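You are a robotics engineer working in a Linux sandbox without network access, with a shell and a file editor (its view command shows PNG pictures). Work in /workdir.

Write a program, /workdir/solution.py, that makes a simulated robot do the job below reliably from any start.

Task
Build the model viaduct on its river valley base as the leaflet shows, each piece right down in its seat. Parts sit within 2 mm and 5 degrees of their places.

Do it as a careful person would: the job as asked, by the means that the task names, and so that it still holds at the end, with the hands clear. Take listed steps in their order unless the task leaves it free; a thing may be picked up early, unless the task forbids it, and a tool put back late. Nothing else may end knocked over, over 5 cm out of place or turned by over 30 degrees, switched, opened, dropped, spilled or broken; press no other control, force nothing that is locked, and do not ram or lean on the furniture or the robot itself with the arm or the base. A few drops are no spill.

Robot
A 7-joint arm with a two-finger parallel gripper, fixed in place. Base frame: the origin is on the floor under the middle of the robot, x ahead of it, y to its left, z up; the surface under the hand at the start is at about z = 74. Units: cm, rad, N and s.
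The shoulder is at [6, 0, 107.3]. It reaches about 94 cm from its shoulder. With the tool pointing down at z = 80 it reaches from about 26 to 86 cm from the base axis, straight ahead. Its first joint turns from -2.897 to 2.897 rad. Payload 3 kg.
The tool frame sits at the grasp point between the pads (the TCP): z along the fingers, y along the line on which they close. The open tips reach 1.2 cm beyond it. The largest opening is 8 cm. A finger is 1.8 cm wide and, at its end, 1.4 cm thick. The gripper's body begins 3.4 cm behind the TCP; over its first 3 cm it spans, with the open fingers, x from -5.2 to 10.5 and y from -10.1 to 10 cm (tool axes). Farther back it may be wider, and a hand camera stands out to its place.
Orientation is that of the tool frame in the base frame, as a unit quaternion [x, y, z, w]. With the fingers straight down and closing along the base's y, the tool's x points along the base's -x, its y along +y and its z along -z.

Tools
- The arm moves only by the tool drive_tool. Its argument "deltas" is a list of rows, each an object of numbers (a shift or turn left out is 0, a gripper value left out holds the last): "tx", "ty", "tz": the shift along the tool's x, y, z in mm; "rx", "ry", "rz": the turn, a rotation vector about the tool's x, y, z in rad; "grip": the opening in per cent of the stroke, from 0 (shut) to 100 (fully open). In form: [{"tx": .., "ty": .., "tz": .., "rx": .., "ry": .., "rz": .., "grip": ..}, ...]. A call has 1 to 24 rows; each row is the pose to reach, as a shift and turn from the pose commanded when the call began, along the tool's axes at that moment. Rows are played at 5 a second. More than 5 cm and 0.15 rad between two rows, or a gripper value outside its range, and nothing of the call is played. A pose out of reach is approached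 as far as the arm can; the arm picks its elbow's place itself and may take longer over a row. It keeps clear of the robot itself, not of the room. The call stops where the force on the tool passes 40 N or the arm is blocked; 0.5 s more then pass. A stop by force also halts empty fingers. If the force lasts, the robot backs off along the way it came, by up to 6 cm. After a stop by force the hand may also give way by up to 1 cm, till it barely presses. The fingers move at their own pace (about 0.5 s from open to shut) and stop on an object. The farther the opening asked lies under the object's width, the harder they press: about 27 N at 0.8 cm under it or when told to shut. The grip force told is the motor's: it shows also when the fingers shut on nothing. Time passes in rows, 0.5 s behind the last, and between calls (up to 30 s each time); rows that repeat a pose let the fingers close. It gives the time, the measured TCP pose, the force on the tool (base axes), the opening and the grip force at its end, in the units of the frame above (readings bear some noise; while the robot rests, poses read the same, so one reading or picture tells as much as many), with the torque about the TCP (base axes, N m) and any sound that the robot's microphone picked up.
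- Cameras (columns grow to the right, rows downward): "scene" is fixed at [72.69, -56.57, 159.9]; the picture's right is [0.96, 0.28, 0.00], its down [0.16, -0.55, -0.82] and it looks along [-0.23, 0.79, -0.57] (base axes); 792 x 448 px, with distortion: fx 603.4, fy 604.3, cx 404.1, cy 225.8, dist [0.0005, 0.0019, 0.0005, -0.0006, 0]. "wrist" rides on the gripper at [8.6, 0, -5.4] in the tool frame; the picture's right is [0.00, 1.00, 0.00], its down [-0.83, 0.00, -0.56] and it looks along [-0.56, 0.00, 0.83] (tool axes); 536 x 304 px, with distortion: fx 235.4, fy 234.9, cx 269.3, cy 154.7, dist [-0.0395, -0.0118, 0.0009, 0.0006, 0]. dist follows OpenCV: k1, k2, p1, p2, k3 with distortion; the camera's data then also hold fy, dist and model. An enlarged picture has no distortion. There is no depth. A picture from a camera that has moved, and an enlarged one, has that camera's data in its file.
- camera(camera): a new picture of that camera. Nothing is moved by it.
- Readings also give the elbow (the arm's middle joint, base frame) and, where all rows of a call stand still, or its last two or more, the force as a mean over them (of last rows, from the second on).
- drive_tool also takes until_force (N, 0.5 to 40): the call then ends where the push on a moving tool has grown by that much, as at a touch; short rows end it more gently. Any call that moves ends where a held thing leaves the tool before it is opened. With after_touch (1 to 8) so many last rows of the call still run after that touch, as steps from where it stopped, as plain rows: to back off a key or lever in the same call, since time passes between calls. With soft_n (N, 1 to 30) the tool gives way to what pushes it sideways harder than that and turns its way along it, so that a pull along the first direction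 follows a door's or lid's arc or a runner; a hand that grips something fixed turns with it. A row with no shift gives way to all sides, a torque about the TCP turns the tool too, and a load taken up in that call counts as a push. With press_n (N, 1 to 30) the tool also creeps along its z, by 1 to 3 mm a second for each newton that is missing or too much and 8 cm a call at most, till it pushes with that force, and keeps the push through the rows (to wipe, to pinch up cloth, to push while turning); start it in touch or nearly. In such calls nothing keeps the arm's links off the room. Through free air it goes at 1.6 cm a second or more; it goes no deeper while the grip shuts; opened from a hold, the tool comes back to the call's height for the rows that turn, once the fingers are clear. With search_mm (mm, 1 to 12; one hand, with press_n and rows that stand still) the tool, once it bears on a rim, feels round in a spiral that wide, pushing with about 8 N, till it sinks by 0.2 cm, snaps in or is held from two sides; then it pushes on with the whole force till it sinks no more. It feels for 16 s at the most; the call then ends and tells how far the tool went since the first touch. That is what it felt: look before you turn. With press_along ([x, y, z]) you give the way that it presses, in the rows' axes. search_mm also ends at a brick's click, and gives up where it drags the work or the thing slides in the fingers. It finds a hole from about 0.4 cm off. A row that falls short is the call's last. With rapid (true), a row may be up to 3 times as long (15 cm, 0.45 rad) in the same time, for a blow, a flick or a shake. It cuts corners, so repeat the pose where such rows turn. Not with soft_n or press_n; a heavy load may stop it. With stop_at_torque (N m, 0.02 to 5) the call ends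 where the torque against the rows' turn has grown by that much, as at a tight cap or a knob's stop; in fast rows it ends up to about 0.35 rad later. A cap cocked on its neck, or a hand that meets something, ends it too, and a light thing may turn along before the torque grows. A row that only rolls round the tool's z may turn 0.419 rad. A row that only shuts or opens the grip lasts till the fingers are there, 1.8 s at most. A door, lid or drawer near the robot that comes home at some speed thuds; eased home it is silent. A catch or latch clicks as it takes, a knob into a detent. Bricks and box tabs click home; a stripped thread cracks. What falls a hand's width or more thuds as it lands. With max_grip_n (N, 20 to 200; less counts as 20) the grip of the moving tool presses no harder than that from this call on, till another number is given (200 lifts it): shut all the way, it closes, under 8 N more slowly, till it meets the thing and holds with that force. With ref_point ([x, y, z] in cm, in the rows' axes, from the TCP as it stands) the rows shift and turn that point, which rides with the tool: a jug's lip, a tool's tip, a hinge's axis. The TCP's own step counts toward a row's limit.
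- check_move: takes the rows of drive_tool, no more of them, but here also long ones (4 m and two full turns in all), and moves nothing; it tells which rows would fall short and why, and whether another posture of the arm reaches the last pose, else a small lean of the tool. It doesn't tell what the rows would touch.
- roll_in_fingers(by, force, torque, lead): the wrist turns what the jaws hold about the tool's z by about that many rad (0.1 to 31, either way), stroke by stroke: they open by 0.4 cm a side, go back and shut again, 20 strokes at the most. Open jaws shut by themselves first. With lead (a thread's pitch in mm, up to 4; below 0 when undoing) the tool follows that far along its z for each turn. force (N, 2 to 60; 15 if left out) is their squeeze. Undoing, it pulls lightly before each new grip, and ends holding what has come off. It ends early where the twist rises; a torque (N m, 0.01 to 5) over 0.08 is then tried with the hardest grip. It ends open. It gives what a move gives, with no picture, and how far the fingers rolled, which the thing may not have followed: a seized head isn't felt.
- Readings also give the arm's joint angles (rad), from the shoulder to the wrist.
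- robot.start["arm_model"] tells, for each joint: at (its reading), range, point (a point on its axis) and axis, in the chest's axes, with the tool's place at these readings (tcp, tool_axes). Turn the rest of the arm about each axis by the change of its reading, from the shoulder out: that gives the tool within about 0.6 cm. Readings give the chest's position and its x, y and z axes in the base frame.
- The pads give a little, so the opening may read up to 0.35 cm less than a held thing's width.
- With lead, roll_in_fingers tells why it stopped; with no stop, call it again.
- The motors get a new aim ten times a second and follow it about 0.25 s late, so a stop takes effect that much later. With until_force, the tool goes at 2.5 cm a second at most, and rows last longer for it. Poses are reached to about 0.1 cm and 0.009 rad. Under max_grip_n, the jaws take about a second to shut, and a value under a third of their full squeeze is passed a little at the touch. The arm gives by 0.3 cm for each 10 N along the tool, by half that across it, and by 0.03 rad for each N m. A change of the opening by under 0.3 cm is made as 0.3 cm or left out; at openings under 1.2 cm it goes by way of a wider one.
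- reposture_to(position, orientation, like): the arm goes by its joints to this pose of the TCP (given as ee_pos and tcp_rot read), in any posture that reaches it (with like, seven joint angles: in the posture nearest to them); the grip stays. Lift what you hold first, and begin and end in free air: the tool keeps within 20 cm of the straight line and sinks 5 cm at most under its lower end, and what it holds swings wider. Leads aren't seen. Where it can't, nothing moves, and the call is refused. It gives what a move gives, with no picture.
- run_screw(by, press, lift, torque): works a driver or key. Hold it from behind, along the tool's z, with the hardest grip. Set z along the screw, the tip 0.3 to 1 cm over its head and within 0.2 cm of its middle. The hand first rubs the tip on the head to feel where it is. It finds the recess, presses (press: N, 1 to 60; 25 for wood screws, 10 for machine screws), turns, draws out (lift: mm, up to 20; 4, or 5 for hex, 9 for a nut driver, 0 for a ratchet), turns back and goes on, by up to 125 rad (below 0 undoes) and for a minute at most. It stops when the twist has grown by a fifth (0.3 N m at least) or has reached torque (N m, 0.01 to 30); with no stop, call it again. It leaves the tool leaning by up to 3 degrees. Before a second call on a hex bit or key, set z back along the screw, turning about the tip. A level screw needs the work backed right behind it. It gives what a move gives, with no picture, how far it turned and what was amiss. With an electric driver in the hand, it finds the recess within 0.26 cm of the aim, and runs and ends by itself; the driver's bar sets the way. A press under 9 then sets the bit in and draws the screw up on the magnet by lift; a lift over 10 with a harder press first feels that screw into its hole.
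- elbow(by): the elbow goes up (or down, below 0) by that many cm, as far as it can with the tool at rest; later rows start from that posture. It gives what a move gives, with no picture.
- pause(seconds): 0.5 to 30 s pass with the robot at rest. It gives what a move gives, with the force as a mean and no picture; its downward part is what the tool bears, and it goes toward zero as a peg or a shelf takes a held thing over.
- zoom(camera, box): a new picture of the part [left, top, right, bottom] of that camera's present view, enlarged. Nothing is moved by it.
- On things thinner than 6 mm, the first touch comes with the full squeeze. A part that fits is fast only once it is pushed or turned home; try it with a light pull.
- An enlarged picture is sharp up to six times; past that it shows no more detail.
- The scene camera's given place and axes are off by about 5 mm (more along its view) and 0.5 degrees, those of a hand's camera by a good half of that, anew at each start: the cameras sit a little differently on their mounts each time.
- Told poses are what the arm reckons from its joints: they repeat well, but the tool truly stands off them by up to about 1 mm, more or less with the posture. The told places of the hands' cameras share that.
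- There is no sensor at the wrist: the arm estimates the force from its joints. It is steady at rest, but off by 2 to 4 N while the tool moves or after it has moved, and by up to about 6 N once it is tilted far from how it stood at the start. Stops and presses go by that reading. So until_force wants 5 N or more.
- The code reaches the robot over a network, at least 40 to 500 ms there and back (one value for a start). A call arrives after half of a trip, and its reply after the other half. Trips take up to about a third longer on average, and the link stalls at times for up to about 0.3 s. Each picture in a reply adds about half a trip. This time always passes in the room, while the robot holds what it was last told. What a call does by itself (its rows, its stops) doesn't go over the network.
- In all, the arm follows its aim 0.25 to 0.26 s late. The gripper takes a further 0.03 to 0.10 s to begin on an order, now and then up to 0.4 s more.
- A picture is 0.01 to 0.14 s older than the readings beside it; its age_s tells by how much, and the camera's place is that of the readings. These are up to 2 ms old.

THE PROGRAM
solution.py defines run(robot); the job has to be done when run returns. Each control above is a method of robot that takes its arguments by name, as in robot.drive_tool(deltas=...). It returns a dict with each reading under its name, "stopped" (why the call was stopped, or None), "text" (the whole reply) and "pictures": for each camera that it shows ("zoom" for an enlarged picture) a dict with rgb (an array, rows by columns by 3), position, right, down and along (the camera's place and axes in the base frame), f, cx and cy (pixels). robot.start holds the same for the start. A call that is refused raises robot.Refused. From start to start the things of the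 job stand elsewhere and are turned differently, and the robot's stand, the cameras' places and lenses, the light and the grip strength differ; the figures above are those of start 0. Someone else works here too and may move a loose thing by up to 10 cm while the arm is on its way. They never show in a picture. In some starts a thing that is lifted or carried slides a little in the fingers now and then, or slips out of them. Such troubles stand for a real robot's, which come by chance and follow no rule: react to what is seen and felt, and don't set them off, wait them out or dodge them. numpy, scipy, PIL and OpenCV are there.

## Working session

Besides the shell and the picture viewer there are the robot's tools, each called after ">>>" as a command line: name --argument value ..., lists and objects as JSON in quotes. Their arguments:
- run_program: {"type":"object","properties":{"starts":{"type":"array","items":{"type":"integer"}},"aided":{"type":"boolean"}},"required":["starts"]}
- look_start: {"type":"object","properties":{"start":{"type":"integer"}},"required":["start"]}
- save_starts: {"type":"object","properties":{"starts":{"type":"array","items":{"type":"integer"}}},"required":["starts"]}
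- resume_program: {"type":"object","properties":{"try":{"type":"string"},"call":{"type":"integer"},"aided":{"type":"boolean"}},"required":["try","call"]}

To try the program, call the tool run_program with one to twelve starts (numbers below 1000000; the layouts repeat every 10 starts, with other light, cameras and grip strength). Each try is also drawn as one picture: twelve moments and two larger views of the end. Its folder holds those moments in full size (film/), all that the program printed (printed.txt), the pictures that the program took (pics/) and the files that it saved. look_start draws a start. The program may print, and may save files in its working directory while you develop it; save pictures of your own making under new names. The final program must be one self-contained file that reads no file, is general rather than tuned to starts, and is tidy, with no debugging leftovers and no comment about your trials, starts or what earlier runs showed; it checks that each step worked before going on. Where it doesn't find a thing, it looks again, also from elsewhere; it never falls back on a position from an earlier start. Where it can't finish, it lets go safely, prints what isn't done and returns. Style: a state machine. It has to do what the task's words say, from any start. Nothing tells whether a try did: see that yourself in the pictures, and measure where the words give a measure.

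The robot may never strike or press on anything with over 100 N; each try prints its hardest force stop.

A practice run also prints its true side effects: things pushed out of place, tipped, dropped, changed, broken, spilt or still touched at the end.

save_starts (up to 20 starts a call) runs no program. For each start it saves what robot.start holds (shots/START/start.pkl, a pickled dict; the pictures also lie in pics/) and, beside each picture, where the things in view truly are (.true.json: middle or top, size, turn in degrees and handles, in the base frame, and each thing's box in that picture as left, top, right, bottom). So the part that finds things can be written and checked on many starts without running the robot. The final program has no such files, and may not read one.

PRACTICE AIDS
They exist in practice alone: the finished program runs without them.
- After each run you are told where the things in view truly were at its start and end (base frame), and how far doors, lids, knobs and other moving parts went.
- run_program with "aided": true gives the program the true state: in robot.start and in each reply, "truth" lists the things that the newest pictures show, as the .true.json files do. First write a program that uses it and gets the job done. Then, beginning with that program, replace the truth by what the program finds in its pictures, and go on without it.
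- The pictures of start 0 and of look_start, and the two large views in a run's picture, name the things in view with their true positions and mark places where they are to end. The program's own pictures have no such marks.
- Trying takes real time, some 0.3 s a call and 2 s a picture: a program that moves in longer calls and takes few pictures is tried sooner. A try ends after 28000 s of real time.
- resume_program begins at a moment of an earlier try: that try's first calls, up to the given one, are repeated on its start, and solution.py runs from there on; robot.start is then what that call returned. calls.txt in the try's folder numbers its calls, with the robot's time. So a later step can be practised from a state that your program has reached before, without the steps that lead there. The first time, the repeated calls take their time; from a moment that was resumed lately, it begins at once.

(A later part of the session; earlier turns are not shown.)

```bash
cd /workdir; cat dev/arm.py
```

```text
# ---------------------------------------------------------------- the robot

FINGER = Shape([(block(0, 0.72, 1.85, 1.44, -0.95, 1.2), "rubber"),
                (loft((0, 1.0, 2.0, 1.1, -0.9), (0, 1.95, 2.1, 1.4, -3.4)), "metal")])
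PALM = Shape([
    (block(0, 0, 4.2, 20.2, -10.5, -3.4), "metal"), (block(-4.1, 0, 2.2, 3.0, -8.2, -4.1), "rubber"),
    (apply(pose((8.6, 0, -5.4), turn((0, -0.6, 0))), block(0, 0, 2.4, 2.4, -2.5, 0)), "rubber"),
    (loft((5.0, 0, 6.0, 1.0, -9.6), (8.5, 0, 1.5, 1.0, -6.5)), "rubber"),
    (extrude([(4.8 * np.cos(a), 4.8 * np.sin(a)) for a in np.arange(8) * np.pi / 4], 2, -27, -10.5), "metal"),
])
FINGER_SKIN, PALM_SKIN = FINGER.skin(0.35), PALM.skin(0.9)
PAD = np.array([(x, 0, z) for x in np.linspace(-0.85, 0.85, 18) for z in np.linspace(-0.9, 1.15, 21)])
PAD_AREA, STROKE = 3.9, 8.0


def finger_poses(gap):
    return [flat_pose(0, gap / 2, 0), flat_pose(0, -gap / 2, 0, np.pi)]


def finger_skin(gap):
    return np.vstack([apply(place, FINGER_SKIN) for place in finger_poses(gap)])


def raised(place, height):
    return pose(UP * height) @ place


def sinking(tool, width):
    """By how much a hand that is open round a width comes too near to level ground at height zero."""
    return max(room - apply(tool, points)[:, 2].min()
               for room, points in ((0.15, finger_skin(width + 1.8)), (0.75, PALM_SKIN)))


def drawn_clear(kind, tool, width):
    """A tool pose, drawn back just so far that the hand is off a part."""
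    part = Body(kind.shape, np.eye(4))
    for _ in range(20):
        lack = max(room - part.distance(apply(tool, points), 0.5).min()
                   for room, points in ((0.05, finger_skin(width + 0.35)), (0.35, PALM_SKIN)))
        if lack <= 0:
            break
        tool = tool @ pose(-UP * (lack + 0.03))
    return tool


def clasp(kind, box, axis, tool):
    """The grip near a tool pose that serves in the most lies with the hand off the part and the ground, or None."""
    low, high = box.min(axis=0), box.max(axis=0)
    width = high[axis] - low[axis]
    hands = {number: lie @ tool for number, lie in enumerate(kind.lies)}
    backs = {number: max(0.0, sinking(hand, width) / -hand[2, 2]) for number, hand in hands.items()
             if hand[2, 2] < -0.55 and abs(hand[2, 1]) < 0.2}
    for back in sorted(set(backs.values()), reverse=True):
        drawn = drawn_clear(kind, tool @ pose(-UP * back), width)
        pad = apply(drawn, PAD)
        area = PAD_AREA * np.mean(((pad > low) & (pad < high)).all(axis=1))
        if area > min(0.8, 0.36 * (high - low).min() ** 2):
            lies = [number for number in backs if backs[number] <= np.linalg.norm((drawn - tool)[:3, 3]) + 0.01]
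            cost = 1 / np.sqrt(area) + np.linalg.norm(drawn[:3, 3] - kind.shape.centroid) / 3
            return Grip(drawn, width, cost + 3 * min(1 + hands[number][2, 2] for number in lies), lies)
    return None


@lru_cache(maxsize=None)
def all_round(kind):
    """Grips from all sides of a part. Those that serve in two lies can turn it from one to the other."""
    grips = []
    angles = np.radians(np.add.outer((0, 90, 180, 270), (0, 20, 35, 40, 50, 55, 70))).ravel()
    for axis, box in kind.clasps:
        middle, size = box.mean(axis=0), np.ptp(box, axis=0)
        spans = (size / 2 - 0.7).clip(0.35 * (size.max() < 3)) * (np.arange(3) != axis)
        sites = product(*(np.unique(np.linspace(-span, span, 5 if span > 3 else 3)) for span in spans))
        for site, side, angle in product(sites, SIDES, angles):
            closing = side * np.eye(3)[axis]
            along = turn(closing * angle) @ np.eye(3)[axis - 1]
            tool = pose(middle + site, np.column_stack([np.cross(closing, along), closing, along]))
            grips.append(clasp(kind, box, axis, tool))
    return sorted(filter(None, grips), key=lambda grip: grip.cost)


def stopover_plans(kind, lie):
    """Yields (grips, next lie, grips to go on with) for a part in some lie, first what brings it nearest to upright."""
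    easiest = sorted(kind.grips, key=lambda grip: grip.cost)[:2]
    if lie == 0:
        yield kind.grips, 0, easiest
    grips, turns = all_round(kind), [0] + [np.inf] * (len(kind.lies) - 1)
    for grip in grips * 3:
        for number in grip.lies:
            turns[number] = min(turns[number], 1 + min(turns[other] for other in grip.lies))
    for goal in np.argsort(turns):
        if turns[goal] < turns[lie] or goal == lie:
            onward = {tuple(grip.tool[:3, :3].round(1).flat): grip for grip in grips[::-1]
                      if goal in grip.lies and min(turns[other] for other in grip.lies) < turns[goal]}
            yield [grip for grip in grips if {lie, goal} <= grip.lies], goal, list(onward.values()) if goal else easiest


class Arm:
    """Straight moves of the tool, and what the arm can reach. `tool` is the measured pose, `aim` the commanded."""

    WRIST_RANGE = np.radians((-190, 102))

    def __init__(self, robot):
        self.robot = robot
        model = robot.start["arm_model"]
        points, tcp, axis = np.array(model["point"]), np.array(model["tcp"]), np.array(model["axis"][6])
        self.shoulder = points[0] + robot.start["chest position"]
        self.links = np.linalg.norm(points[3] - points[0]), np.linalg.norm(points[4] - points[3])
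        self.hand_length = (tcp - points[4]) @ axis
        self.wrist_offset = np.linalg.norm(np.cross(tcp - points[4], axis))
        self.note(robot.start)
        self.aim = self.tool

    def note(self, reply):
        self.tool = pose(reply["ee_pos"], Rotation.from_quat(reply["tcp_rot"]).as_matrix())
        self.gap, self.squeeze = reply["finger_gap"], reply["gripper_force"]
        self.stopped = reply["stopped"]
        self.wound_up = (np.abs(reply["joint angles"])[[0, 2, 4]] > (2.5, 1.6, 2.0)).any()

    def wrist(self, tool):
        inward = unit(apply(inverse(tool), self.shoulder) * (1, 1, 0))
        return apply(tool, inward * self.wrist_offset - UP * self.hand_length)

    def posture(self, tool):
        """The reach that is left at a tool pose, and about how far the last joint is turned there."""
        x, y, z = apply(inverse(tool), self.shoulder) + UP * self.hand_length
        spare = sum(self.links) - np.hypot(np.hypot(x, y) - self.wrist_offset, z)
        return spare, (-np.arctan2(y, x) + 1.25 * np.pi) % (2 * np.pi) - 1.25 * np.pi

    def forearm_room(self, tool, points):
        """How far points are from the wrist and the forearm, taken to run straight to the shoulder."""
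        wrist = self.wrist(tool)
        along = unit(self.shoulder - wrist)
        nearest = wrist + np.outer(((points - wrist) @ along).clip(0), along)
        return np.linalg.norm(points - nearest, axis=1).min() - 7.0

    def bend(self, tool):
        """About how far the hand is bent down from the line of the forearm, with the elbow up."""
        (upper, fore), line = self.links, self.wrist(tool) - self.shoulder
        distance = np.linalg.norm(line)
        corner = np.arccos(np.clip((fore ** 2 + distance ** 2 - upper ** 2) / (2 * fore * distance), -1, 1))
        forearm = np.arcsin(line[2] / distance) - corner - 0.21
        return forearm - np.arctan2(tool[2, 2], tool[:2, 2] @ unit(line[:2]))

    def strain(self, tool):
        """A cost for working at a tool pose and just over it; infinite where the arm cannot."""
        spare, wrist = self.posture(tool)
        spare = min(spare, self.posture(raised(tool, 5))[0])
        if not (0.7 < spare < 48 and tool[2, 2] < -0.55 and self.WRIST_RANGE[0] < wrist < self.WRIST_RANGE[1]):
            return np.inf
        bend = self.bend(tool)
        cramp = 1.5 * max(0.0, 2.5 - spare) + 4 * max(0.0, 0.7 + tool[2, 2]) + 6 * max(0.0, 0.25 - bend)
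        return cramp + 0.25 * wrist ** 2 if bend > -0.3 and self.wrist(tool)[2] > TABLE + 9.5 else np.inf

    def within_reach(self, tool, spare=0.7):
        """The pose itself or, if that is too far out, one drawn towards the shoulder."""
        tool = tool.copy()
        for _ in range(4):
            tool[:2, 3] += unit((self.shoulder - tool[:3, 3])[:2]) * max(0.0, spare - self.posture(tool)[0])
        return tool

    def path(self, start, goal, step):
        """Poses from start to goal, eased at both ends, that turn the way the last joint allows."""
        bearings = [np.arctan2(*(end[:2, 3] - self.shoulder[:2])[::-1]) for end in (start, goal)]
        swing = (bearings[1] - bearings[0] + np.pi) % (2 * np.pi) - np.pi
        swing -= self.posture(goal)[1] - self.posture(start)[1]
        rest = turn_vector(start[:3, :3].T @ turn(-UP * swing) @ goal[:3, :3])
        direct = turn_vector(start[:3, :3].T @ goal[:3, :3])
        if np.linalg.norm(direct) < 1.0:
            swing, rest = 0.0, direct
        shift = goal[:3, 3] - start[:3, 3]
        count = int(1.3 * max(np.linalg.norm(shift) / step, (abs(swing) + np.linalg.norm(rest)) / 0.13)) + 1
        shares = np.arange(1, count + 1) / count
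        shares -= 0.3 * np.sin(2 * np.pi * shares) / (2 * np.pi)
        return [pose(start[:3, 3] + share * shift, turn(UP * swing * share) @ start[:3, :3] @ turn(rest * share))
                for share in shares]

    def way(self, start, goal, clear, slope, spare):
        """A fast path that rises and sinks once, at a slope, so as to keep over the height that `clear` asks of each
        pose. It gives way inwards where it would leave the arm's reach."""
        for step in (4.5, 3.8, 2.8, 1.6):
            path = [start] + self.path(start, goal, step)
            needed, rows = grey_dilation([clear(place) for place in path], 3), np.arange(len(path))
            needed = np.minimum(np.maximum.accumulate(needed), np.maximum.accumulate(needed[::-1])[::-1])
            heights = (needed - slope * step * np.abs(rows[:, None] - rows)).max(axis=1)
            path = [self.within_reach(raised(place, height - place[2, 3]), spare)
                    for place, height in zip(path, heights)]
            if np.linalg.norm(np.diff(path, axis=0)[:, :3, 3], axis=1).max() < 4.8:
                break
        return self.path(start, path[0], 3.0) + path[1:] + self.path(path[-1], goal, 3.0)

    def follow(self, poses, opening=None, touching=False, **options):
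        """Drives through poses. False if the move was cut short."""
        for first in range(0, len(poses), 24):
            rows = []
            for place in poses[first:first + 24]:
                twist = pose_twist(inverse(self.aim) @ place) * (10, 10, 10, 1, 1, 1)
                rows.append(dict(zip(("tx", "ty", "tz", "rx", "ry", "rz"), twist.tolist())))
                if opening is not None:
                    rows[-1]["grip"] = float(np.clip(100 * opening / STROKE, 0, 100))
            self.note(self.robot.drive_tool(deltas=rows, **options))
            if self.stopped or offset(self.tool, place) > 1.0:
                self.aim = self.tool
                return False
            # Single landings scatter, so only a part of each miss is taken to be the arm's bias.
            self.aim = place if touching else place @ twist_pose(0.4 * pose_twist(inverse(place) @ self.tool))
        return True

    def move(self, goal, step=3.0, opening=None, **options):
        return self.follow(self.path(self.aim, goal, step), opening, **options)

    def slide(self, shift, step=3.0, **options):
        """Moves without touching the orientation, which the arm keeps better than it finds it."""
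        return self.move(pose(shift) @ self.aim, step, **options)

    def nudge(self, goal, axis):
        """A fine correction. The arm skips or rounds up tiny steps, so it goes by way of a small roll about an axis."""
        detour = pose(goal[:3, 3] + UP * 0.25, turn(axis * 0.03) @ goal[:3, :3])
        return self.follow(self.path(self.aim, detour, 0.5) + [goal], until_force=8)

    def feel_down(self):
        """Presses straight down. On a rim, the hand feels round in a small spiral till what it holds drops in."""
        self.follow([self.aim] * 2, press_n=10, search_mm=3, press_along=(-self.aim[2, :3]).tolist())
        self.aim = self.tool

    def unwind(self):
        """Goes back to where the arm began, with the elbow straight up, before a joint runs against its limit."""
        start = self.robot.start
        self.note(self.robot.reposture_to(position=list(start["ee_pos"]), orientation=list(start["tcp_rot"]),
                                          like=np.multiply(start["joint angles"], (1, 1, 0, 1, 0, 1, 1)).tolist()))
        self.aim = self.tool

    def set_opening(self, opening):
        self.follow([self.aim] * 2, opening, touching=True)

    def holds(self, width):
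        return width - 0.4 < self.gap < width + 0.3 and self.squeeze > 5


def camera_pose(picture):
    axes = np.column_stack([picture["right"], picture["down"], picture["along"]])
    return pose(picture["position"], Rotation.from_matrix(axes).as_matrix())


class Cameras:
    """Takes undistorted, enlarged pictures, with the cameras' poses corrected as far as they are known."""

    def __init__(self, robot, arm):
        self.robot, self.arm = robot, arm
        self.frames = {name: View(picture["rgb"], picture["f"], (picture["cx"], picture["cy"]), camera_pose(picture))
                       for name, picture in robot.start["pictures"].items()}
        self.mount = inverse(arm.tool) @ self.frames["wrist"].pose
        self.correction = {"wrist": np.eye(4), "scene": np.eye(4)}

    def correct(self, camera, motion):
        self.correction[camera] = self.correction[camera] @ motion

    def look(self, camera, points=None, largest=3.0):
        """The camera's whole view, or that part of it which holds some points."""
        frame = self.frames[camera]
        if camera == "wrist":
            frame.pose = self.arm.tool @ self.mount
        size = np.array([frame.width, frame.height], float)
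        middle, half = size / 2, size / 2
        if points is not None:
            pixels = frame.project(points).clip(0, size)
            low, high = pixels.min(axis=0), pixels.max(axis=0)
            half = size / 2 * np.clip(((high - low + 24) / size).max(), 1 / largest, 1)
            middle = np.clip((low + high) / 2, half, size - half)
        picture = self.robot.zoom(camera=camera, box=np.r_[middle - half, middle + half].tolist())["pictures"]["zoom"]
        told = camera_pose(picture)
        view = View(picture["rgb"], picture["f"], (picture["cx"] - 0.5, picture["cy"] - 0.5),
                    told @ self.correction[camera])
        if camera == "wrist":
            self.arm.tool = told @ inverse(self.mount)
        view.screens = [Body(FINGER, self.arm.tool @ place) for place in finger_poses(self.arm.gap)]
        return view

    def aimed(self, target, camera_yaw, lean, height):
        """The tool pose, at a height over a point, from which the hand camera looks at that point."""
        tool = pose(rotation=tool_axes(camera_yaw, lean))
        camera = tool @ self.mount
        tool[:3, 3] = target - camera[:3, 3] + camera[:3, 2] * (height + camera[2, 3]) / camera[2, 2]
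        return self.arm.within_reach(tool, 2.0)
```

```bash
cd /workdir; cat dev/sight.py
```

```text
# ---------------------------------------------------------------- edge matching

# How much the features vary within one surface, and how far a real edge's step may be from the expected.
GRAIN, SHADING = np.float32([0.09, 0.028, 0.02]), np.float32([0.27, 0.075, 0.048])
SEEN = 0.52


class Edges:
    """The visible, contrasting edges of some bodies in one view, cut into short pieces."""

    def __init__(self, rendering, bodies, piece=14.0):
        view = self.view = rendering.view
        ends = view.crop(np.vstack([apply(body.pose, body.shape.points)[body.shape.edges[:, :2]] for body in bodies]))
        faces = np.vstack([body.shape.edges[:, 2:] + rendering.first[body] for body in bodies])
        owner = np.repeat(np.arange(len(bodies)), [len(body.shape.edges) for body in bodies])
        local = view.local(ends)
        span = np.diff(view.pixels(local), axis=1)[:, 0]
        length = np.linalg.norm(span, axis=1)
        counts = np.where((local[..., 2].min(axis=1) > 1) & (length > 7), np.ceil(length / piece), 0).astype(int)
        edge = np.repeat(np.arange(len(counts)), counts)
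        rank = np.arange(len(edge)) - np.repeat(np.cumsum(counts) - counts, counts)
        trim = (1.5 / length[edge])[:, None]
        along = trim + (1 - 2 * trim) * (rank[:, None] + np.linspace(0.07, 0.93, 7)) / counts[edge, None]
        along /= along + (1 - along) * local[edge, 1:, 2] / local[edge, :1, 2]
        points = ends[edge, :1] + along[..., None] * (ends[edge, 1:] - ends[edge, :1])
        local = view.local(points)
        pixels = view.pixels(local)
        normal = span[edge, ::-1] * (-1, 1) / length[edge, None]

        near, far = (np.array([rendering.at(pixels + side * gap * normal[:, None]) for side in (-1, 1)])
                     for gap in (1.4, 3.0))
        owned = ((near == faces[edge, :1]) | (near == faces[edge, 1:])).any(axis=0)
        hidden = (np.einsum("spkj,pkj->spk", rendering.planes[near], local) > 1 + 0.06 / local[..., 2]).any(axis=0)
        looks = rendering.features
        step = (looks[near[1]] + looks[far[1]] - looks[near[0]] - looks[far[0]]) / 2
        expected = np.sort(step, axis=1)[:, 3]
        clean = np.linalg.norm(looks[near] - looks[far], axis=-1).max(axis=0) < 0.22
        alike = np.linalg.norm(step - expected[:, None], axis=-1) < 0.25
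        good = owned & ~hidden & alike & view.inside(pixels, 5)
        keep = (good.sum(axis=1) >= 5) & (contrast(expected) > 3.5)

        self.share = good[keep] / good[keep].sum(axis=1, keepdims=True)
        self.samples, self.normal, self.expected = pixels[keep], normal[keep], expected[keep]
        self.owner = owner[edge[keep]]
        plain = (good & clean).sum(axis=1)[keep] >= 5
        self.trust = np.where(plain, 1.0, 0.25) * (contrast(self.expected) / 4 - 0.6).clip(0, 1)
        self.points = np.einsum("pk,pkj->pj", self.share, points[keep])
        middle = view.local(self.points)
        slope = np.column_stack([self.normal, -(self.normal * middle[:, :2]).sum(axis=1) / middle[:, 2]])
        self.gradient = (slope * view.f / middle[:, 2:]) @ view.pose[:3, :3].T

    def jacobian(self, frame):
        """Pixels across each piece for a small twist about `frame`, in that frame's axes."""
        lever = np.cross(self.points - frame[:3, 3], self.gradient)
        return np.hstack([self.gradient @ frame[:3, :3], lever @ frame[:3, :3]])

    def read(self, reach):
        """For each piece and offset across it: the exact place of a colour step there, and its score."""
        if not len(self.points):
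            return np.zeros((2, 0, 2 * reach + 1))
        offsets = np.arange(-reach - 4, reach + 5)
        grid = self.samples[:, :, None] + offsets[:, None] * self.normal[:, None, None]
        values = sample(self.view.rgb, grid.reshape(len(grid), -1, 2)).reshape(*grid.shape[:3], 3)
        looks = features(np.einsum("pk,pkoc->poc", self.share, values))
        score = step_score((looks[:, 6:-2] + looks[:, 7:-1] - looks[:, 1:-7] - looks[:, 2:-6]) / 2,
                           self.expected[:, None])
        light = np.einsum("pk,pkoc->poc", self.share, 255 * (values / 255) ** GAMMA)
        change = gaussian_filter1d(light, 0.8, axis=1, order=1)
        direction = light[:, 6:-2] - light[:, 2:-6]
        direction /= np.linalg.norm(direction, axis=2, keepdims=True) + 1e-6
        left, mid, right = ((change[:, k:k + 2 * reach + 1] * direction).sum(axis=2) for k in (3, 4, 5))
        peak = (mid >= left) & (mid > right) & (mid > 0.2)
        fraction = np.where(peak, 0.5 * (left - right) / np.minimum(left - 2 * mid + right, -1e-6), 0)
        return np.array([offsets[4:-4] + fraction, peak * score * self.trust[:, None]])


def contrast(step):
    return np.linalg.norm(step / GRAIN, axis=-1)


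def step_score(seen, expected):
    """The chance that a colour step is the expected edge, rather than texture or some other edge."""
    size, miss = np.minimum(seen ** 2 @ GRAIN ** -2, 60), (seen - expected) ** 2 @ SHADING ** -2
    ratio = (3 + size) / (3 + miss)
    return 1 - 1 / (1 + ratio * ratio * ratio / 45)


def nearest_steps(steps, predicted, width):
    shifts, scores = steps
    weights = scores / (1 + ((shifts - predicted[:, None]) / width) ** 2) ** 2
    best = np.arange(len(predicted)), weights.argmax(axis=1)
    return shifts[best], weights[best]


def solve(steps, jacobian, sigma, so_far, start, width):
    """Robust least squares: the change of the unknowns that lays the pieces on the steps."""
    change = start
    for tolerance in np.geomspace(width, 1.2, 5):
        shifts, weights = nearest_steps(steps, jacobian @ change, tolerance)
        weighted = jacobian.T * weights / tolerance ** 2
        change = np.linalg.solve(weighted @ jacobian + np.diag(sigma ** -2), weighted @ shifts - so_far / sigma ** 2)
    return change


def sweep(steps, jacobian, sigma, spread):
    """Tries a grid over the three least known unknowns; gives the best and the grid's pitch in pixels."""
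    axes = [axis for axis in np.argsort(-spread)[:3] if spread[axis] > 1.5]
    if not axes:
        return np.zeros(6), 1.5
    counts = np.ceil(spread[axes] / 1.5).clip(1, 10).astype(int)
    pitch = max(1.5, (spread[axes] / counts).max())
    grid = np.zeros((np.prod(2 * counts + 1), 6))
    ticks = [np.linspace(-2.5, 2.5, 2 * count + 1) * sigma[axis] for axis, count in zip(axes, counts)]
    grid[:, axes] = np.stack(np.meshgrid(*ticks), axis=-1).reshape(-1, len(axes))
    lag = np.arange(-int(1.5 * pitch), int(1.5 * pitch) + 1)
    scores = grey_dilation(steps[1], structure=-0.35 * (lag[None] / pitch) ** 2, mode="constant").clip(0)
    rows = np.arange(0, len(scores), len(scores) // 500 + 1)
    columns = (grid @ jacobian[rows].T + scores.shape[1] / 2).astype(int).clip(0, scores.shape[1] - 1)
    total = scores[rows, columns].sum(axis=1) - 0.3 * ((grid / sigma) ** 2).sum(axis=1)
    return grid[total.argmax()], pitch


def locate(views, group, scene, frame, sigma):
    """Moves a group of bodies as one till its edges meet those in the views.

    `sigma` tells how far it may be off, as a twist about `frame`. The result, from 0 to 1, is the
    share of the expected edges that were found, lowered if those that fix one direction are missing."""
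    sigma, total = np.maximum(sigma, 1e-4), np.zeros(6)
    scene = [body for body in scene if body not in group] + list(group)
    for stage in range(3):
        edges = [Edges(Rendering(view, scene), group) for view in views]
        jacobian = np.vstack([found.jacobian(frame) for found in edges])
        if len(jacobian) < 8:
            return 0.0
        spread = 2.5 * sigma * np.percentile(np.abs(jacobian), 97, axis=0)
        reach = int(np.clip(np.linalg.norm(spread) + 4, 6, 70)) if stage == 0 else (8, 4)[stage - 1]
        steps = np.concatenate([found.read(reach) for found in edges], axis=1)
        start, width = sweep(steps, jacobian, sigma, spread) if stage == 0 else (np.zeros(6), 3.0 / stage)
        change = solve(steps, jacobian, sigma, total, start, width)
        total += change
        motion = frame @ twist_pose(change) @ inverse(frame)
        frame = motion @ frame
        for body in group:
            body.pose = motion @ body.pose
    weights = nearest_steps(steps, jacobian @ change, 1.6)[1]
    trust = np.concatenate([found.trust for found in edges])
    found, expected = (jacobian.T * share @ jacobian + np.diag(2 / sigma ** 2) for share in (weights, trust))
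    return float(min(weights.sum() / trust.sum(), eigh(found, expected, eigvals_only=True)[0] + 0.25))


def refit(views, group, scene, frame, priors, least=0.45):
    """Locates bodies near their known poses. On failure they stay as they were.

    `priors` are the ways in which they may be off, the likeliest first. A later one has to fit clearly
    better, and the last, which allows the most, better still."""
    before = best = [body.pose for body in group]
    record = 0.0
    for rank, sigma in enumerate(priors):
        quality = locate(views, group, scene, frame, sigma)
        if 0.25 < quality and (rank or quality < 0.7):
            moved = group[0].pose @ inverse(before[0]) @ frame
            quality = locate(views, group, scene, moved, np.min(priors, axis=0) / 2)
        if quality > (max(SEEN, record + (0.08 if rank < len(priors) - 1 else 0.16)) if rank else least):
            record, best = quality, [body.pose for body in group]
        for body, place in zip(group, before):
            body.pose = place
        if record > 0.6:
            break
    for body, place in zip(group, best):
        body.pose = place
    return best is not before


def showing(views, body, scene):
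    """How many pieces of a body's edges the views should show."""
    scene = [other for other in scene if other is not body] + [body]
    return sum(Edges(Rendering(view, scene), [body]).trust.sum() for view in views)


def turn_to_fit(views, part, scene, margin=0.0):
    """Turns a thing end for end if the views show more of it that way round. True if it was turned."""
    fits = []
    for place in (part.pose, part.pose @ HALF_TURN):
        part.pose = place
        for spread in (0.3, 0.15):
            quality = locate(views, [part], scene, pose(part.middle), spread * np.array([1, 1, 0.2, 0.01, 0.01, 0.1]))
        fits.append(((quality - 0.3) * showing(views, part, scene), part.pose))
    turned = fits[1][0] > fits[0][0] * (1 + margin)
    part.pose = fits[int(turned)][1]
    return turned


def brightness(view, points):
    return features(sample(view.rgb, view.project(points)[None]))[0, :, 0]


def calibrate(views, bodies, known):
    """Fits bodies that lie at known heights and the hand camera's seat on its mount, all together.

    `known` is the mount's correction so far. Gives the further correction."""
    first = 3 * len(bodies)
    mount, arm = [0.3, 0.3, 0.5] + [0.005] * 3, [0.03] * 3 + [0.0008] * 3
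    sigma = np.array([0.5, 0.5, 0.03] * len(bodies) + mount + arm * len(views))
    total = np.zeros(len(sigma))
    total[first:first + 6] = pose_twist(known)
    correction = np.eye(4)
    for reach, width in ((12, 6.0), (7, 3.0), (4, 2.0)):
        blocks, steps = [], []
        for index, view in enumerate(views):
            edges = Edges(Rendering(view, bodies), bodies)
            rows = np.zeros((len(edges.points), len(sigma)))
            for number, body in enumerate(bodies):
                own = edges.owner == number
                rows[own, 3 * number:3 * number + 3] = edges.jacobian(pose(body.middle))[own][:, [0, 1, 5]]
            for column in (first, first + 6 + 6 * index):
                rows[:, column:column + 6] = -edges.jacobian(view.pose)
            blocks.append(rows)
            steps.append(edges.read(reach))
        change = solve(np.concatenate(steps, axis=1), np.vstack(blocks), sigma, total, np.zeros(len(sigma)), width)
        total += change
        for body, (x, y, yaw) in zip(bodies, change[:first].reshape(-1, 3)):
            body.pose = pose(body.middle) @ flat_pose(x, y, 0, yaw) @ pose(-body.middle) @ body.pose
        shared, *own = change[first:].reshape(-1, 6)
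        correction = correction @ twist_pose(shared)
        for view, twist in zip(views, own):
            view.pose = view.pose @ twist_pose(shared + twist)
    return correction


# ---------------------------------------------------------------- searching

SECTORS = 16


@lru_cache(maxsize=None)
def template(kind, rest, backdrop, sector):
    """Pairs of points on either side of a lying thing's edges, seen from one sector, and the steps between them."""
    body = Body(kind.shape, kind.rests[rest])
    azimuth, elevation = (sector % SECTORS) * 2 * np.pi / SECTORS, (sector // SECTORS + 0.5) * np.pi / 12
    along = -np.array([np.cos(azimuth) * np.cos(elevation), np.sin(azimuth) * np.cos(elevation), np.sin(elevation)])
    right = unit(np.cross(along, UP))
    distance, scale = 30 + 2 * kind.shape.radius, 4 / kind.grain
    size = int(2.6 * kind.shape.radius * scale) + 20
    camera = pose(body.middle - distance * along, np.column_stack([right, np.cross(along, right), along]))
    view = View(np.zeros((size, size, 3)), distance * scale, (size / 2, size / 2), camera)
    rendering = Rendering(view, [body], backdrop)
    image = cv2.GaussianBlur(rendering.features[rendering.labels].astype(np.float32), (0, 0), 1.4)
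    slopes = np.stack([cv2.Sobel(image, cv2.CV_32F, 1, 0), cv2.Sobel(image, cv2.CV_32F, 0, 1)], axis=-2)
    strength = np.linalg.norm(slopes, axis=(2, 3)) * (rendering.labels > 0)
    pixels = []
    while not pixels or (len(pixels) < 48 and strength.max() > 0.5):
        pixels.append(np.unravel_index(strength.argmax(), strength.shape)[::-1])
        cv2.circle(strength, tuple(map(int, pixels[-1])), max(4, size // 22), 0, -1)
    pixels = np.array(pixels)
    normal = np.linalg.svd(slopes[pixels[:, 1], pixels[:, 0]])[0][..., 0]
    inner, outer = (sample(image, (pixels + side * 4 * normal)[None])[0] for side in (-1, 1))
    rays = view.rays(pixels.astype(float))
    depth = 1 / np.einsum("ij,ij->i", rays, rendering.planes[rendering.at(pixels)]).clip(1e-3)
    points = apply(camera, rays * depth.clip(30, 30 + 4 * kind.shape.radius)[:, None])
    across = normal @ camera[:3, :2].T * kind.grain
    clear = contrast(outer - inner) > 4
    sides = (np.insert(points + side * across, 3, 1, axis=1)[clear].T.astype(np.float32) for side in SIDES)
    return *sides, (outer - inner)[clear]


def scan(views, images, kind, rest, backdrop, frames):
    """Rates frames in which a thing may lie by how much of its outline the views' blurred features show there."""
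    total, weight = np.zeros((2, len(frames)))
    for view, image in zip(views, images):
        spots = frames[:, :3, 3]
        shown = np.flatnonzero(view.inside(view.project(spots), -20) & (view.local(spots)[:, 2] > 5))
        placed = (inverse(view.pose)[:3] @ frames[shown]).astype(np.float32)
        x, y, z = -np.einsum("nij,ni->jn", placed[..., :3], placed[..., 3])
        band = (np.arctan2(z - kind.rests[rest][2, 3], np.hypot(x, y)) / (np.pi / 12)).astype(int).clip(0, 5)
        sectors = band * SECTORS + np.round(np.arctan2(y, x) * SECTORS / 2 / np.pi).astype(int) % SECTORS
        for sector in np.unique(sectors):
            *sides, expected = template(kind, rest, backdrop, int(sector))
            if len(expected) < 6:
                continue
            members = sectors == sector
            inner, outer = (view.pixels((placed[members] @ side).transpose(0, 2, 1)) for side in sides)
            seen = view.inside(inner, 2)
            scores = step_score(sample(image, outer) - sample(image, inner), expected) * seen
            total[shown[members]] += scores.mean(axis=1)
            weight[shown[members]] += seen.mean(axis=1)
    return total / np.maximum(weight + 0.3, 1.0)


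def spots_in(frame, length, width, pitch):
    """A grid over a rectangle about a frame's origin."""
    x, y = (np.linspace(-size / 2, size / 2, int(size / pitch) + 1) for size in (length, width))
    return apply(frame, np.stack(np.meshgrid(x, y, 0.0), axis=-1).reshape(-1, 3))


def all_yaws(kind, rest=0):
    full = np.pi if kind.reversible and rest == 0 else 2 * np.pi
    return np.linspace(0, full, int(full / kind.turn_grain) + 1, endpoint=False)


def upright_at(backdrop, spots, yaws):
    """Yields (rest, backdrop, frames) for a thing that stands upright at some spots, a yaw at a time."""
    for yaw in yaws:
        frames = np.tile(flat_pose(0, 0, 0, yaw), (len(spots), 1, 1))
        frames[:, :3, 3] = spots
        yield 0, backdrop, frames


@lru_cache(maxsize=None)
def undersides(kind, rest):
    """Tilts of a lying thing, and for each the points with which it may touch what is under it."""
    skin = apply(kind.rests[rest], kind.skin)
    skin[:, :2] -= 0.35 * skin[:, :2] / np.abs(skin[:, :2]).max(axis=0)
    steepest = np.minimum(0.5, 3.5 / np.abs(skin[:, 1::-1]).max(axis=0))
    tilts = [turn(np.r_[steepest * shares, 0]) for shares in product(np.linspace(-1, 1, 9), repeat=2)
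             if np.hypot(*shares) < 1.1]
    lowest = []
    for tilt in tilts:
        points = skin @ tilt.T
        points = points[np.argsort(points[:, 2])]
        lowest.append(points[np.unique(np.round(points[:, :2] / 0.6), axis=0, return_index=True)[1]])
    return np.array(tilts), lowest


def fallen_at(kind, backdrop, spots, relief):
    """Yields (rest, backdrop, frames) for a thing that has come down on some spots, tilted to lie as low as it can.

    `relief` holds square maps of the heights round the spots, at the pitch of the thing's grain."""
    middle = len(relief) // 2
    for rest in range(len(kind.rests)):
        tilts, lowest = undersides(kind, rest)
        for _, _, frames in upright_at(backdrop, spots, all_yaws(kind, rest)):
            heights = []
            for points in lowest:
                x, y = (np.round(frames[0, :2, :3] @ points.T / kind.grain).astype(int) + middle).clip(0, 2 * middle)
                heights.append((relief[x, y] - points[:, 2:].astype(np.float32)).max(axis=0))
            frames[:, :3, :3] = (frames[0, :3, :3] @ tilts)[np.argmin(heights, axis=0)]
            frames[:, 2, 3] = np.min(heights, axis=0)
            yield rest, backdrop, frames


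def unexplained(view, scene, blur):
    """A view's blurred features, less most of what the known things account for."""
    known = Rendering(view, scene)
    rest = features(view.rgb) - 0.75 * known.features[known.labels]
    return cv2.GaussianBlur(rest.astype(np.float32), (0, 0), max(blur, 0.5))


def best_guesses(views, kind, scene, places, count):
    """Yields (score, frame, part) for the likeliest of some places.

    Each guess rules out those that resemble it, and makes those round it less likely."""
    images, rated = [], []
    for rest, backdrop, frames in places:
        for view in views[len(images):]:
            distance = np.median(np.linalg.norm(view.local(frames[:, :3, 3]), axis=1))
            images.append(unexplained(view, scene, 0.35 * kind.grain * view.f / distance))
        scores = scan(views, images, kind, rest, backdrop, frames)
        for _ in range(3 * count + 4):
            best = scores.argmax()
            if scores[best] > 0.12:
                rated.append((scores[best] + 0.06 * (rest == 0), rest, frames[best].copy()))
            scores[np.linalg.norm(frames[:, :3, 3] - frames[best, :3, 3], axis=1) < 4 * kind.grain] = 0
    scores, rests, frames = (np.array([entry[column] for entry in rated]) for column in range(3))
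    while (scores > 0).any():
        score, rest, frame = rated[scores.argmax()]
        apart = np.linalg.norm(frames[:, :3, 3] - frame[:3, 3], axis=1)
        aligned = frames[:, :3, 0] @ frame[:3, 0] > np.cos(4 * kind.turn_grain)
        scores[(rests == rest) & aligned & (apart < 4 * kind.grain)] = 0
        scores -= 0.03 * (apart < 0.7 * kind.shape.radius)
        yield score, frame, Part(kind, frame @ kind.rests[rest])


def search(views, kind, scene, places, count=1, tilt=0.0, least=0.45):
    """Finds up to `count` things of a kind that lie clear of the known ones, at some places or tilted a little more."""
    guesses = (guess for guess in best_guesses(views, kind, scene if tilt else [], places, count)
               if not guess[2].overlaps(scene, 0.2 + 8 * tilt))
    slack = 0.6 * kind.grain
    sigma = np.array([max(slack, kind.shape.radius / 14), slack, 0.04 + 3 * tilt, tilt, tilt, 0.7 * kind.turn_grain])
    fitted = []
    for score, frame, part in islice(guesses, 3 * count + (45 if tilt else 6)):
        quality = locate(views, [part], scene, frame, sigma)
        if 0.28 < quality < 0.6:
            quality = locate(views, [part], scene, frame, sigma)
        fitted.append((score + quality, frame, part))
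    found = []
    for rating, frame, part in sorted(fitted, key=lambda entry: -entry[0]):
        if len(found) < count and rating > least and not part.overlaps(scene + found):
            if locate(views, [part], scene + found, frame, sigma / 2.5) > least:
                if not kind.reversible:
                    turn_to_fit(views, part, scene + found)
                found.append(part)
    return found
```

```bash
cd /workdir; python3 dev/q.py 052_start107 "abutment slipped" 70 | cut -c1-220
```

```text
!! SETBACK the abutment slipped out
SEEK b4 
   #92 n=1  -> [64.03 44.43 103.48] yaw138.9 lean0.1 F[0.4 -0.6 -0.1] gap0/18  
   #93 n=2  -> [64.03 44.43 103.48] yaw138.9 lean0.1 F[0.4 -0.7 -0.1] gap8.01/0  
   #94 n=10  -> [55.08 47.25 95.97] yaw162.6 lean0.2 F[-0.8 -0.6 0.0] gap8.01/0  
   #96 n=20  -> [62.80 35.16 95.98] yaw-97.4 lean0.3 F[-0.3 0.0 -1.8] gap8.01/0  
   #98 n=18  -> [71.70 42.17 96.01] yaw-7.8 lean0.2 F[-0.3 -0.3 -0.6] gap8.01/0  
   L053 abutment q=0.68 d=[0.01 0.01 -0] r=[0.0 -0.0 0.2] (+5, best 0.70)
   S059
   search abutment spots=0 views=3: [58.21 41.12 81.82]110.0TILT104
SELECT b4 
   LOOSE abutmen[56.0 47.7 79.4] lie1 up6
APPROACH b4 abutment step None at [58.21 41.12 81.82] lean 90 open [6.8 6.8]
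   #100 n=21  -> [56.32 46.81 86.76] yaw-71.3 lean13.9 F[-0.4 0.8 -0.2] gap6.79/0  
   L060 abutment q=0.87 d=[0.02 -0.01 -0.04] r=[0.2 -0.1 0.1] (+4, best 0.87)
GRASP b4 
   #102 n=14 uf8 -> [56.30 46.87 80.23] yaw-71.2 lean14.2 F[-0.3 0.1 -1.0] gap6.79/0  
   #103 n=2  -> [56.32 46.82 80.25] yaw-71.3 lean14.1 F[-0.1 -0.3 -1.2] gap5.00/24  
   L065 abutment q=0.88 d=[0.02 0.01 0.01] r=[0.0 -0.1 -0.0]
CARRY b4 
   #105 n=3  -> [56.35 46.85 81.74] yaw-71.2 lean14.0 F[-0.4 -0.4 -4.0] gap5.00/24  
   #106 n=24  -> [62.59 32.96 94.68] yaw172.0 lean10.0 F[-0.1 1.3 -2.3] gap5.00/24  
   #107 n=9  -> [64.60 28.59 93.21] yaw135.0 lean8.7 F[-0.7 -0.5 -2.7] gap5.00/24  
SET_DOWN b4 
   L066 abutment q=0.75 d=[0 0 -0.01] r=[-0.0 -0.1 -0.0]
   #109 n=24 uf8 -> [64.61 28.61 83.57] yaw134.6 lean8.3 F[-0.2 -0.2 -1.9] gap5.00/24  
   #110 n=15 uf8 -> [64.58 28.71 78.39] yaw134.9 lean8.5 F[0.1 -0.5 -2.1] gap5.00/24  
   #111 n=3 uf8 -> [64.55 28.68 77.73] yaw134.9 lean8.5 F[0.4 -1.0 -1.9] gap5.00/24  
   #112 n=10 uf6 -> [64.51 28.69 77.37] yaw134.8 lean8.4 F[0.3 -0.6 -0.6] gap5.00/24 STOP row 7: the force on the tool changed by as mu
RELEASE b4 
   #113 n=2  -> [64.51 28.69 77.38] yaw134.8 lean8.4 F[0.2 -0.7 0.2] gap6.79/0  
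   #114 n=10  -> [64.52 28.66 87.33] yaw134.8 lean8.4 F[0.4 -1.3 -0.1] gap6.79/0  
VERIFY b4 
   L067 abutment q=0.85 d=[-0.08 0.02 -0.01] r=[0.0 0.0 -0.2]
SELECT b4 
   LOOSE abutmen[65.3 28.0 76.7] lie1 up0
APPROACH b4 abutment step None at [60.23 33.09 78.29] lean 55 open [6.8 6.8]
   #117 n=15  -> [65.12 28.16 83.28] yaw134.8 lean43.2 F[-0.6 -0.9 2.0] gap6.79/0  
   L068 abutment q=0 d=[0 0 -0] r=[0.0 0.0 0.0] (+2, best 0.00)
!! SETBACK the abutment is not where it was
SEEK b4 
   #119 n=6  -> [65.10 28.12 95.01] yaw134.7 lean43.1 F[-0.3 -0.2 1.1] gap6.79/0  
   #120 n=2  -> [65.12 28.12 95.02] yaw134.7 lean43.1 F[-0.3 -0.2 1.3] gap8.01/0  
   #121 n=10  -> [57.09 32.74 96.01] yaw150.1 lean0.2 F[0.0 -0.1 -0.2] gap8.01/0  
   #123 n=20  -> [62.12 19.17 96.02] yaw-109.7 lean0.2 F[0.7 0.3 -1.4] gap8.01/0  
   #125 n=18  -> [74.05 24.92 95.98] yaw-19.8 lean0.3 F[0.8 0.4 -0.3] gap8.01/0  
   L071 abutment q=0.83 d=[-0.03 0.04 -0.01] r=[-0.0 0.0 -0.0]
   L072 hut q=0.69 d=[-0.01 -0.01 -0.01] r=[0.0 -0.0 0.1] (+1, best 0.71)
   L074 abutment q=0.03 d=[-0.01 0.01 0.03] r=[-0.2 -0.1 0.0] (+2, best 0.75 after d=[0 0.01 -0.03] r=[-0.1 0.1 0.0])
SELECT b4 
   LOOSE abutmen[65.2 28.0 76.7] lie1 up0
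APPROACH b4 abutment step None at [60.21 33.11 78.29] lean 55 open [6.8 6.8]
   #127 n=24  -> [69.13 26.74 96.00] yaw-131.2 lean23.6 F[-0.2 3.1 -0.2] gap6.79/0  
   #128 n=24  -> [65.13 28.24 86.99] yaw134.7 lean43.2 F[-0.4 -0.9 1.9] gap6.79/0  
   #129 n=2  -> [65.11 28.15 83.29] yaw134.7 lean43.2 F[1.3 -1.1 1.0] gap6.79/0  
   L077 abutment q=0 d=[0 0 0] r=[0.0 -0.0 -0.0] (+2, best 0.00)
!! SETBACK the abutment is not where it was
SEEK b4 
   #131 n=6  -> [65.05 28.19 94.99] yaw134.5 lean43.1 F[0.7 -1.4 1.9] gap6.79/0  
   #132 n=2  -> [65.06 28.20 95.00] yaw134.5 lean43.1 F[0.7 -1.4 2.1] gap8.01/0  
   #133 n=10  -> [57.06 32.70 95.99] yaw150.5 lean0.5 F[0.7 -0.4 -0.1] gap8.01/0  
   #135 n=20  -> [62.05 19.15 95.98] yaw-109.7 lean0.2 F[0.5 1.5 -0.3] gap8.01/0  
   #137 n=18  -> [74.00 24.82 96.07] yaw-19.7 lean0.3 F[-0.2 -1.1 0.0] gap8.01/0  
   L080 abutment q=0.83 d=[0 -0.02 -0] r=[-0.0 -0.0 -0.2]
   L081 hut q=0.73 d=[0 0.01 -0.01] r=[0.0 -0.0 0.1]
   L082 abutment q=0.03 d=[0 0 -0.01] r=[0.1 -0.0 0.0] (+2, best 0.76 after d=[-0.01 0.03 -0] r=[0.0 0.1 0.1])
SELECT b4 
   LOOSE abutmen[65.2 28.0 76.7] lie1 up0
APPROACH b4 abutment step None at [60.19 33.09 78.28] lean 55 open [6.8 6.8]
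   #139 n=24  -> [69.13 26.66 96.07] yaw-131.5 lean23.6 F[0.8 2.0 0.0] gap6.79/0  
```

```bash
cd /workdir; cat dev/rv.py; cat dev/snap.py; ls runs/052_start107/pics | sed -n 1,200p | tr '\n' ' ' | cut -c1-1500; ls runs/052_start107/snap | tr '\n' ' ' | cut -c1-1500
```

```text
# rv.py RUN n[:view] ... : raw views of records, with wire of the group
import sys; sys.path.insert(0,'/workdir/dev')
import tools, numpy as np, cv2, glob
L=tools.load(); ims=[]
for a in sys.argv[2:]:
    n,_,k=a.partition(':')
    views,scene,group,r=tools.record(L,glob.glob('/workdir/runs/%s/dbg/%03d*.pkl'%(sys.argv[1],int(n)))[0])
    im=views[int(k or 0)].rgb.astype(np.uint8).copy(); cv2.putText(im,a,(4,14),cv2.FONT_HERSHEY_SIMPLEX,.5,(255,255,0),1,cv2.LINE_AA); ims.append(im)
tools.grid(ims,2,'/tmp/w.png')
"""load a snapshot offline"""
import sys,io,zlib,pickle,glob,types
sys.path.insert(0,'/workdir/dev')
import tools,numpy as np
L=tools.load(); sys.modules['lib']=L
def snap(run,call):
    G=L.__dict__; statics={}
    for k in [v for v in G.values() if isinstance(v,L.Kind)]+list(L.TRAYS):
        statics['k'+k.name]=k; statics['s'+k.name]=k.shape
        for i,g in enumerate(k.grips): statics['g%s%d'%(k.name,i)]=g
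    statics.update(top=L.TOP,finger=L.FINGER,palm=L.PALM,robot=None)
    for k,v in G.items():
        if isinstance(v,type) and v.__module__==L.Kind.__module__: statics['c'+k]=v
    class U(pickle.Unpickler):
        def persistent_load(s,k): return statics[k]
    path=glob.glob('/workdir/runs/%s/snap/%04d_*'%(run,call))[0]
    b=L.Builder.__new__(L.Builder); d,name=U(io.BytesIO(zlib.decompress(open(path,'rb').read()))).load(); b.__dict__.update(d)
    b.bench.__dict__.setdefault('pulled',False); b.bench.__dict__.setdefault('no_room',[])
    [p.__dict__.setdefault(k,v) for p in b.bench.things for k,v in dict(stopovers=0,tries=0,failed_grips=L.Counter()).items()]
    return b
f=tools.f
000_scene.json 000_scene.png 000_wrist.json 000_wrist.png 001_zoom.json 001_zoom.png 006_zoom.json 006_zoom.png 009_zoom.json 009_zoom.png 012_zoom.json 012_zoom.png 014_zoom.json 014_zoom.png 017_zoom.json 017_zoom.png 019_zoom.json 019_zoom.png 022_zoom.json 022_zoom.png 025_zoom.json 025_zoom.png 029_zoom.json 029_zoom.png 030_zoom.json 030_zoom.png 033_zoom.json 033_zoom.png 034_zoom.json 034_zoom.png 039_zoom.json 039_zoom.png 040_zoom.json 040_zoom.png 043_zoom.json 043_zoom.png 047_zoom.json 047_zoom.png 051_zoom.json 051_zoom.png 052_zoom.json 052_zoom.png 054_zoom.json 054_zoom.png 055_zoom.json 055_zoom.png 060_zoom.json 060_zoom.png 061_zoom.json 061_zoom.png 064_zoom.json 064_zoom.png 067_zoom.json 067_zoom.png 071_zoom.json 071_zoom.png 072_zoom.json 072_zoom.png 074_zoom.json 074_zoom.png 075_zoom.json 075_zoom.png 081_zoom.json 081_zoom.png 082_zoom.json 082_zoom.png 084_zoom.json 084_zoom.png 088_zoom.json 088_zoom.png 091_zoom.json 091_zoom.png 092_zoom.json 092_zoom.png 095_zoom.json 095_zoom.png 096_zoom.json 096_zoom.png 101_zoom.json 101_zoom.png 102_zoom.json 102_zoom.png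 104_zoom.json 104_zoom.png 108_zoom.json 108_zoom.png 116_zoom.json 116_zoom.png 118_zoom.json 118_zoom.png 121_zoom.json 121_zoom.png 124_zoom.json 124_zoom.png 127_zoom.json 127_zoom.png 132_zoom.json 132_zoom.png 140_zoom.json 140_zoom.png 141_zoom.json 141_zoom.png 143_zoom.json 143_zoom.png 148_zoom.json 148_zoom.png 150_zoom.json 150_zoom.png 152_zoom.json 152_zoom.png 157_zoom.js
0015_select.pkl 0022_align.pkl 0032_select.pkl 0039_align.pkl 0049_select.pkl 0056_align.pkl 0066_select.pkl 0073_align.pkl 0083_select.pkl 0099_select.pkl 0116_select.pkl 0126_select.pkl 0138_select.pkl 0150_select.pkl 0162_select.pkl 0174_select.pkl 0178_select.pkl 0193_select.pkl 0201_select.pkl 0213_select.pkl 0225_select.pkl 0237_select.pkl 0249_select.pkl 0261_select.pkl 0265_select.pkl 0280_select.pkl 0288_select.pkl 
```

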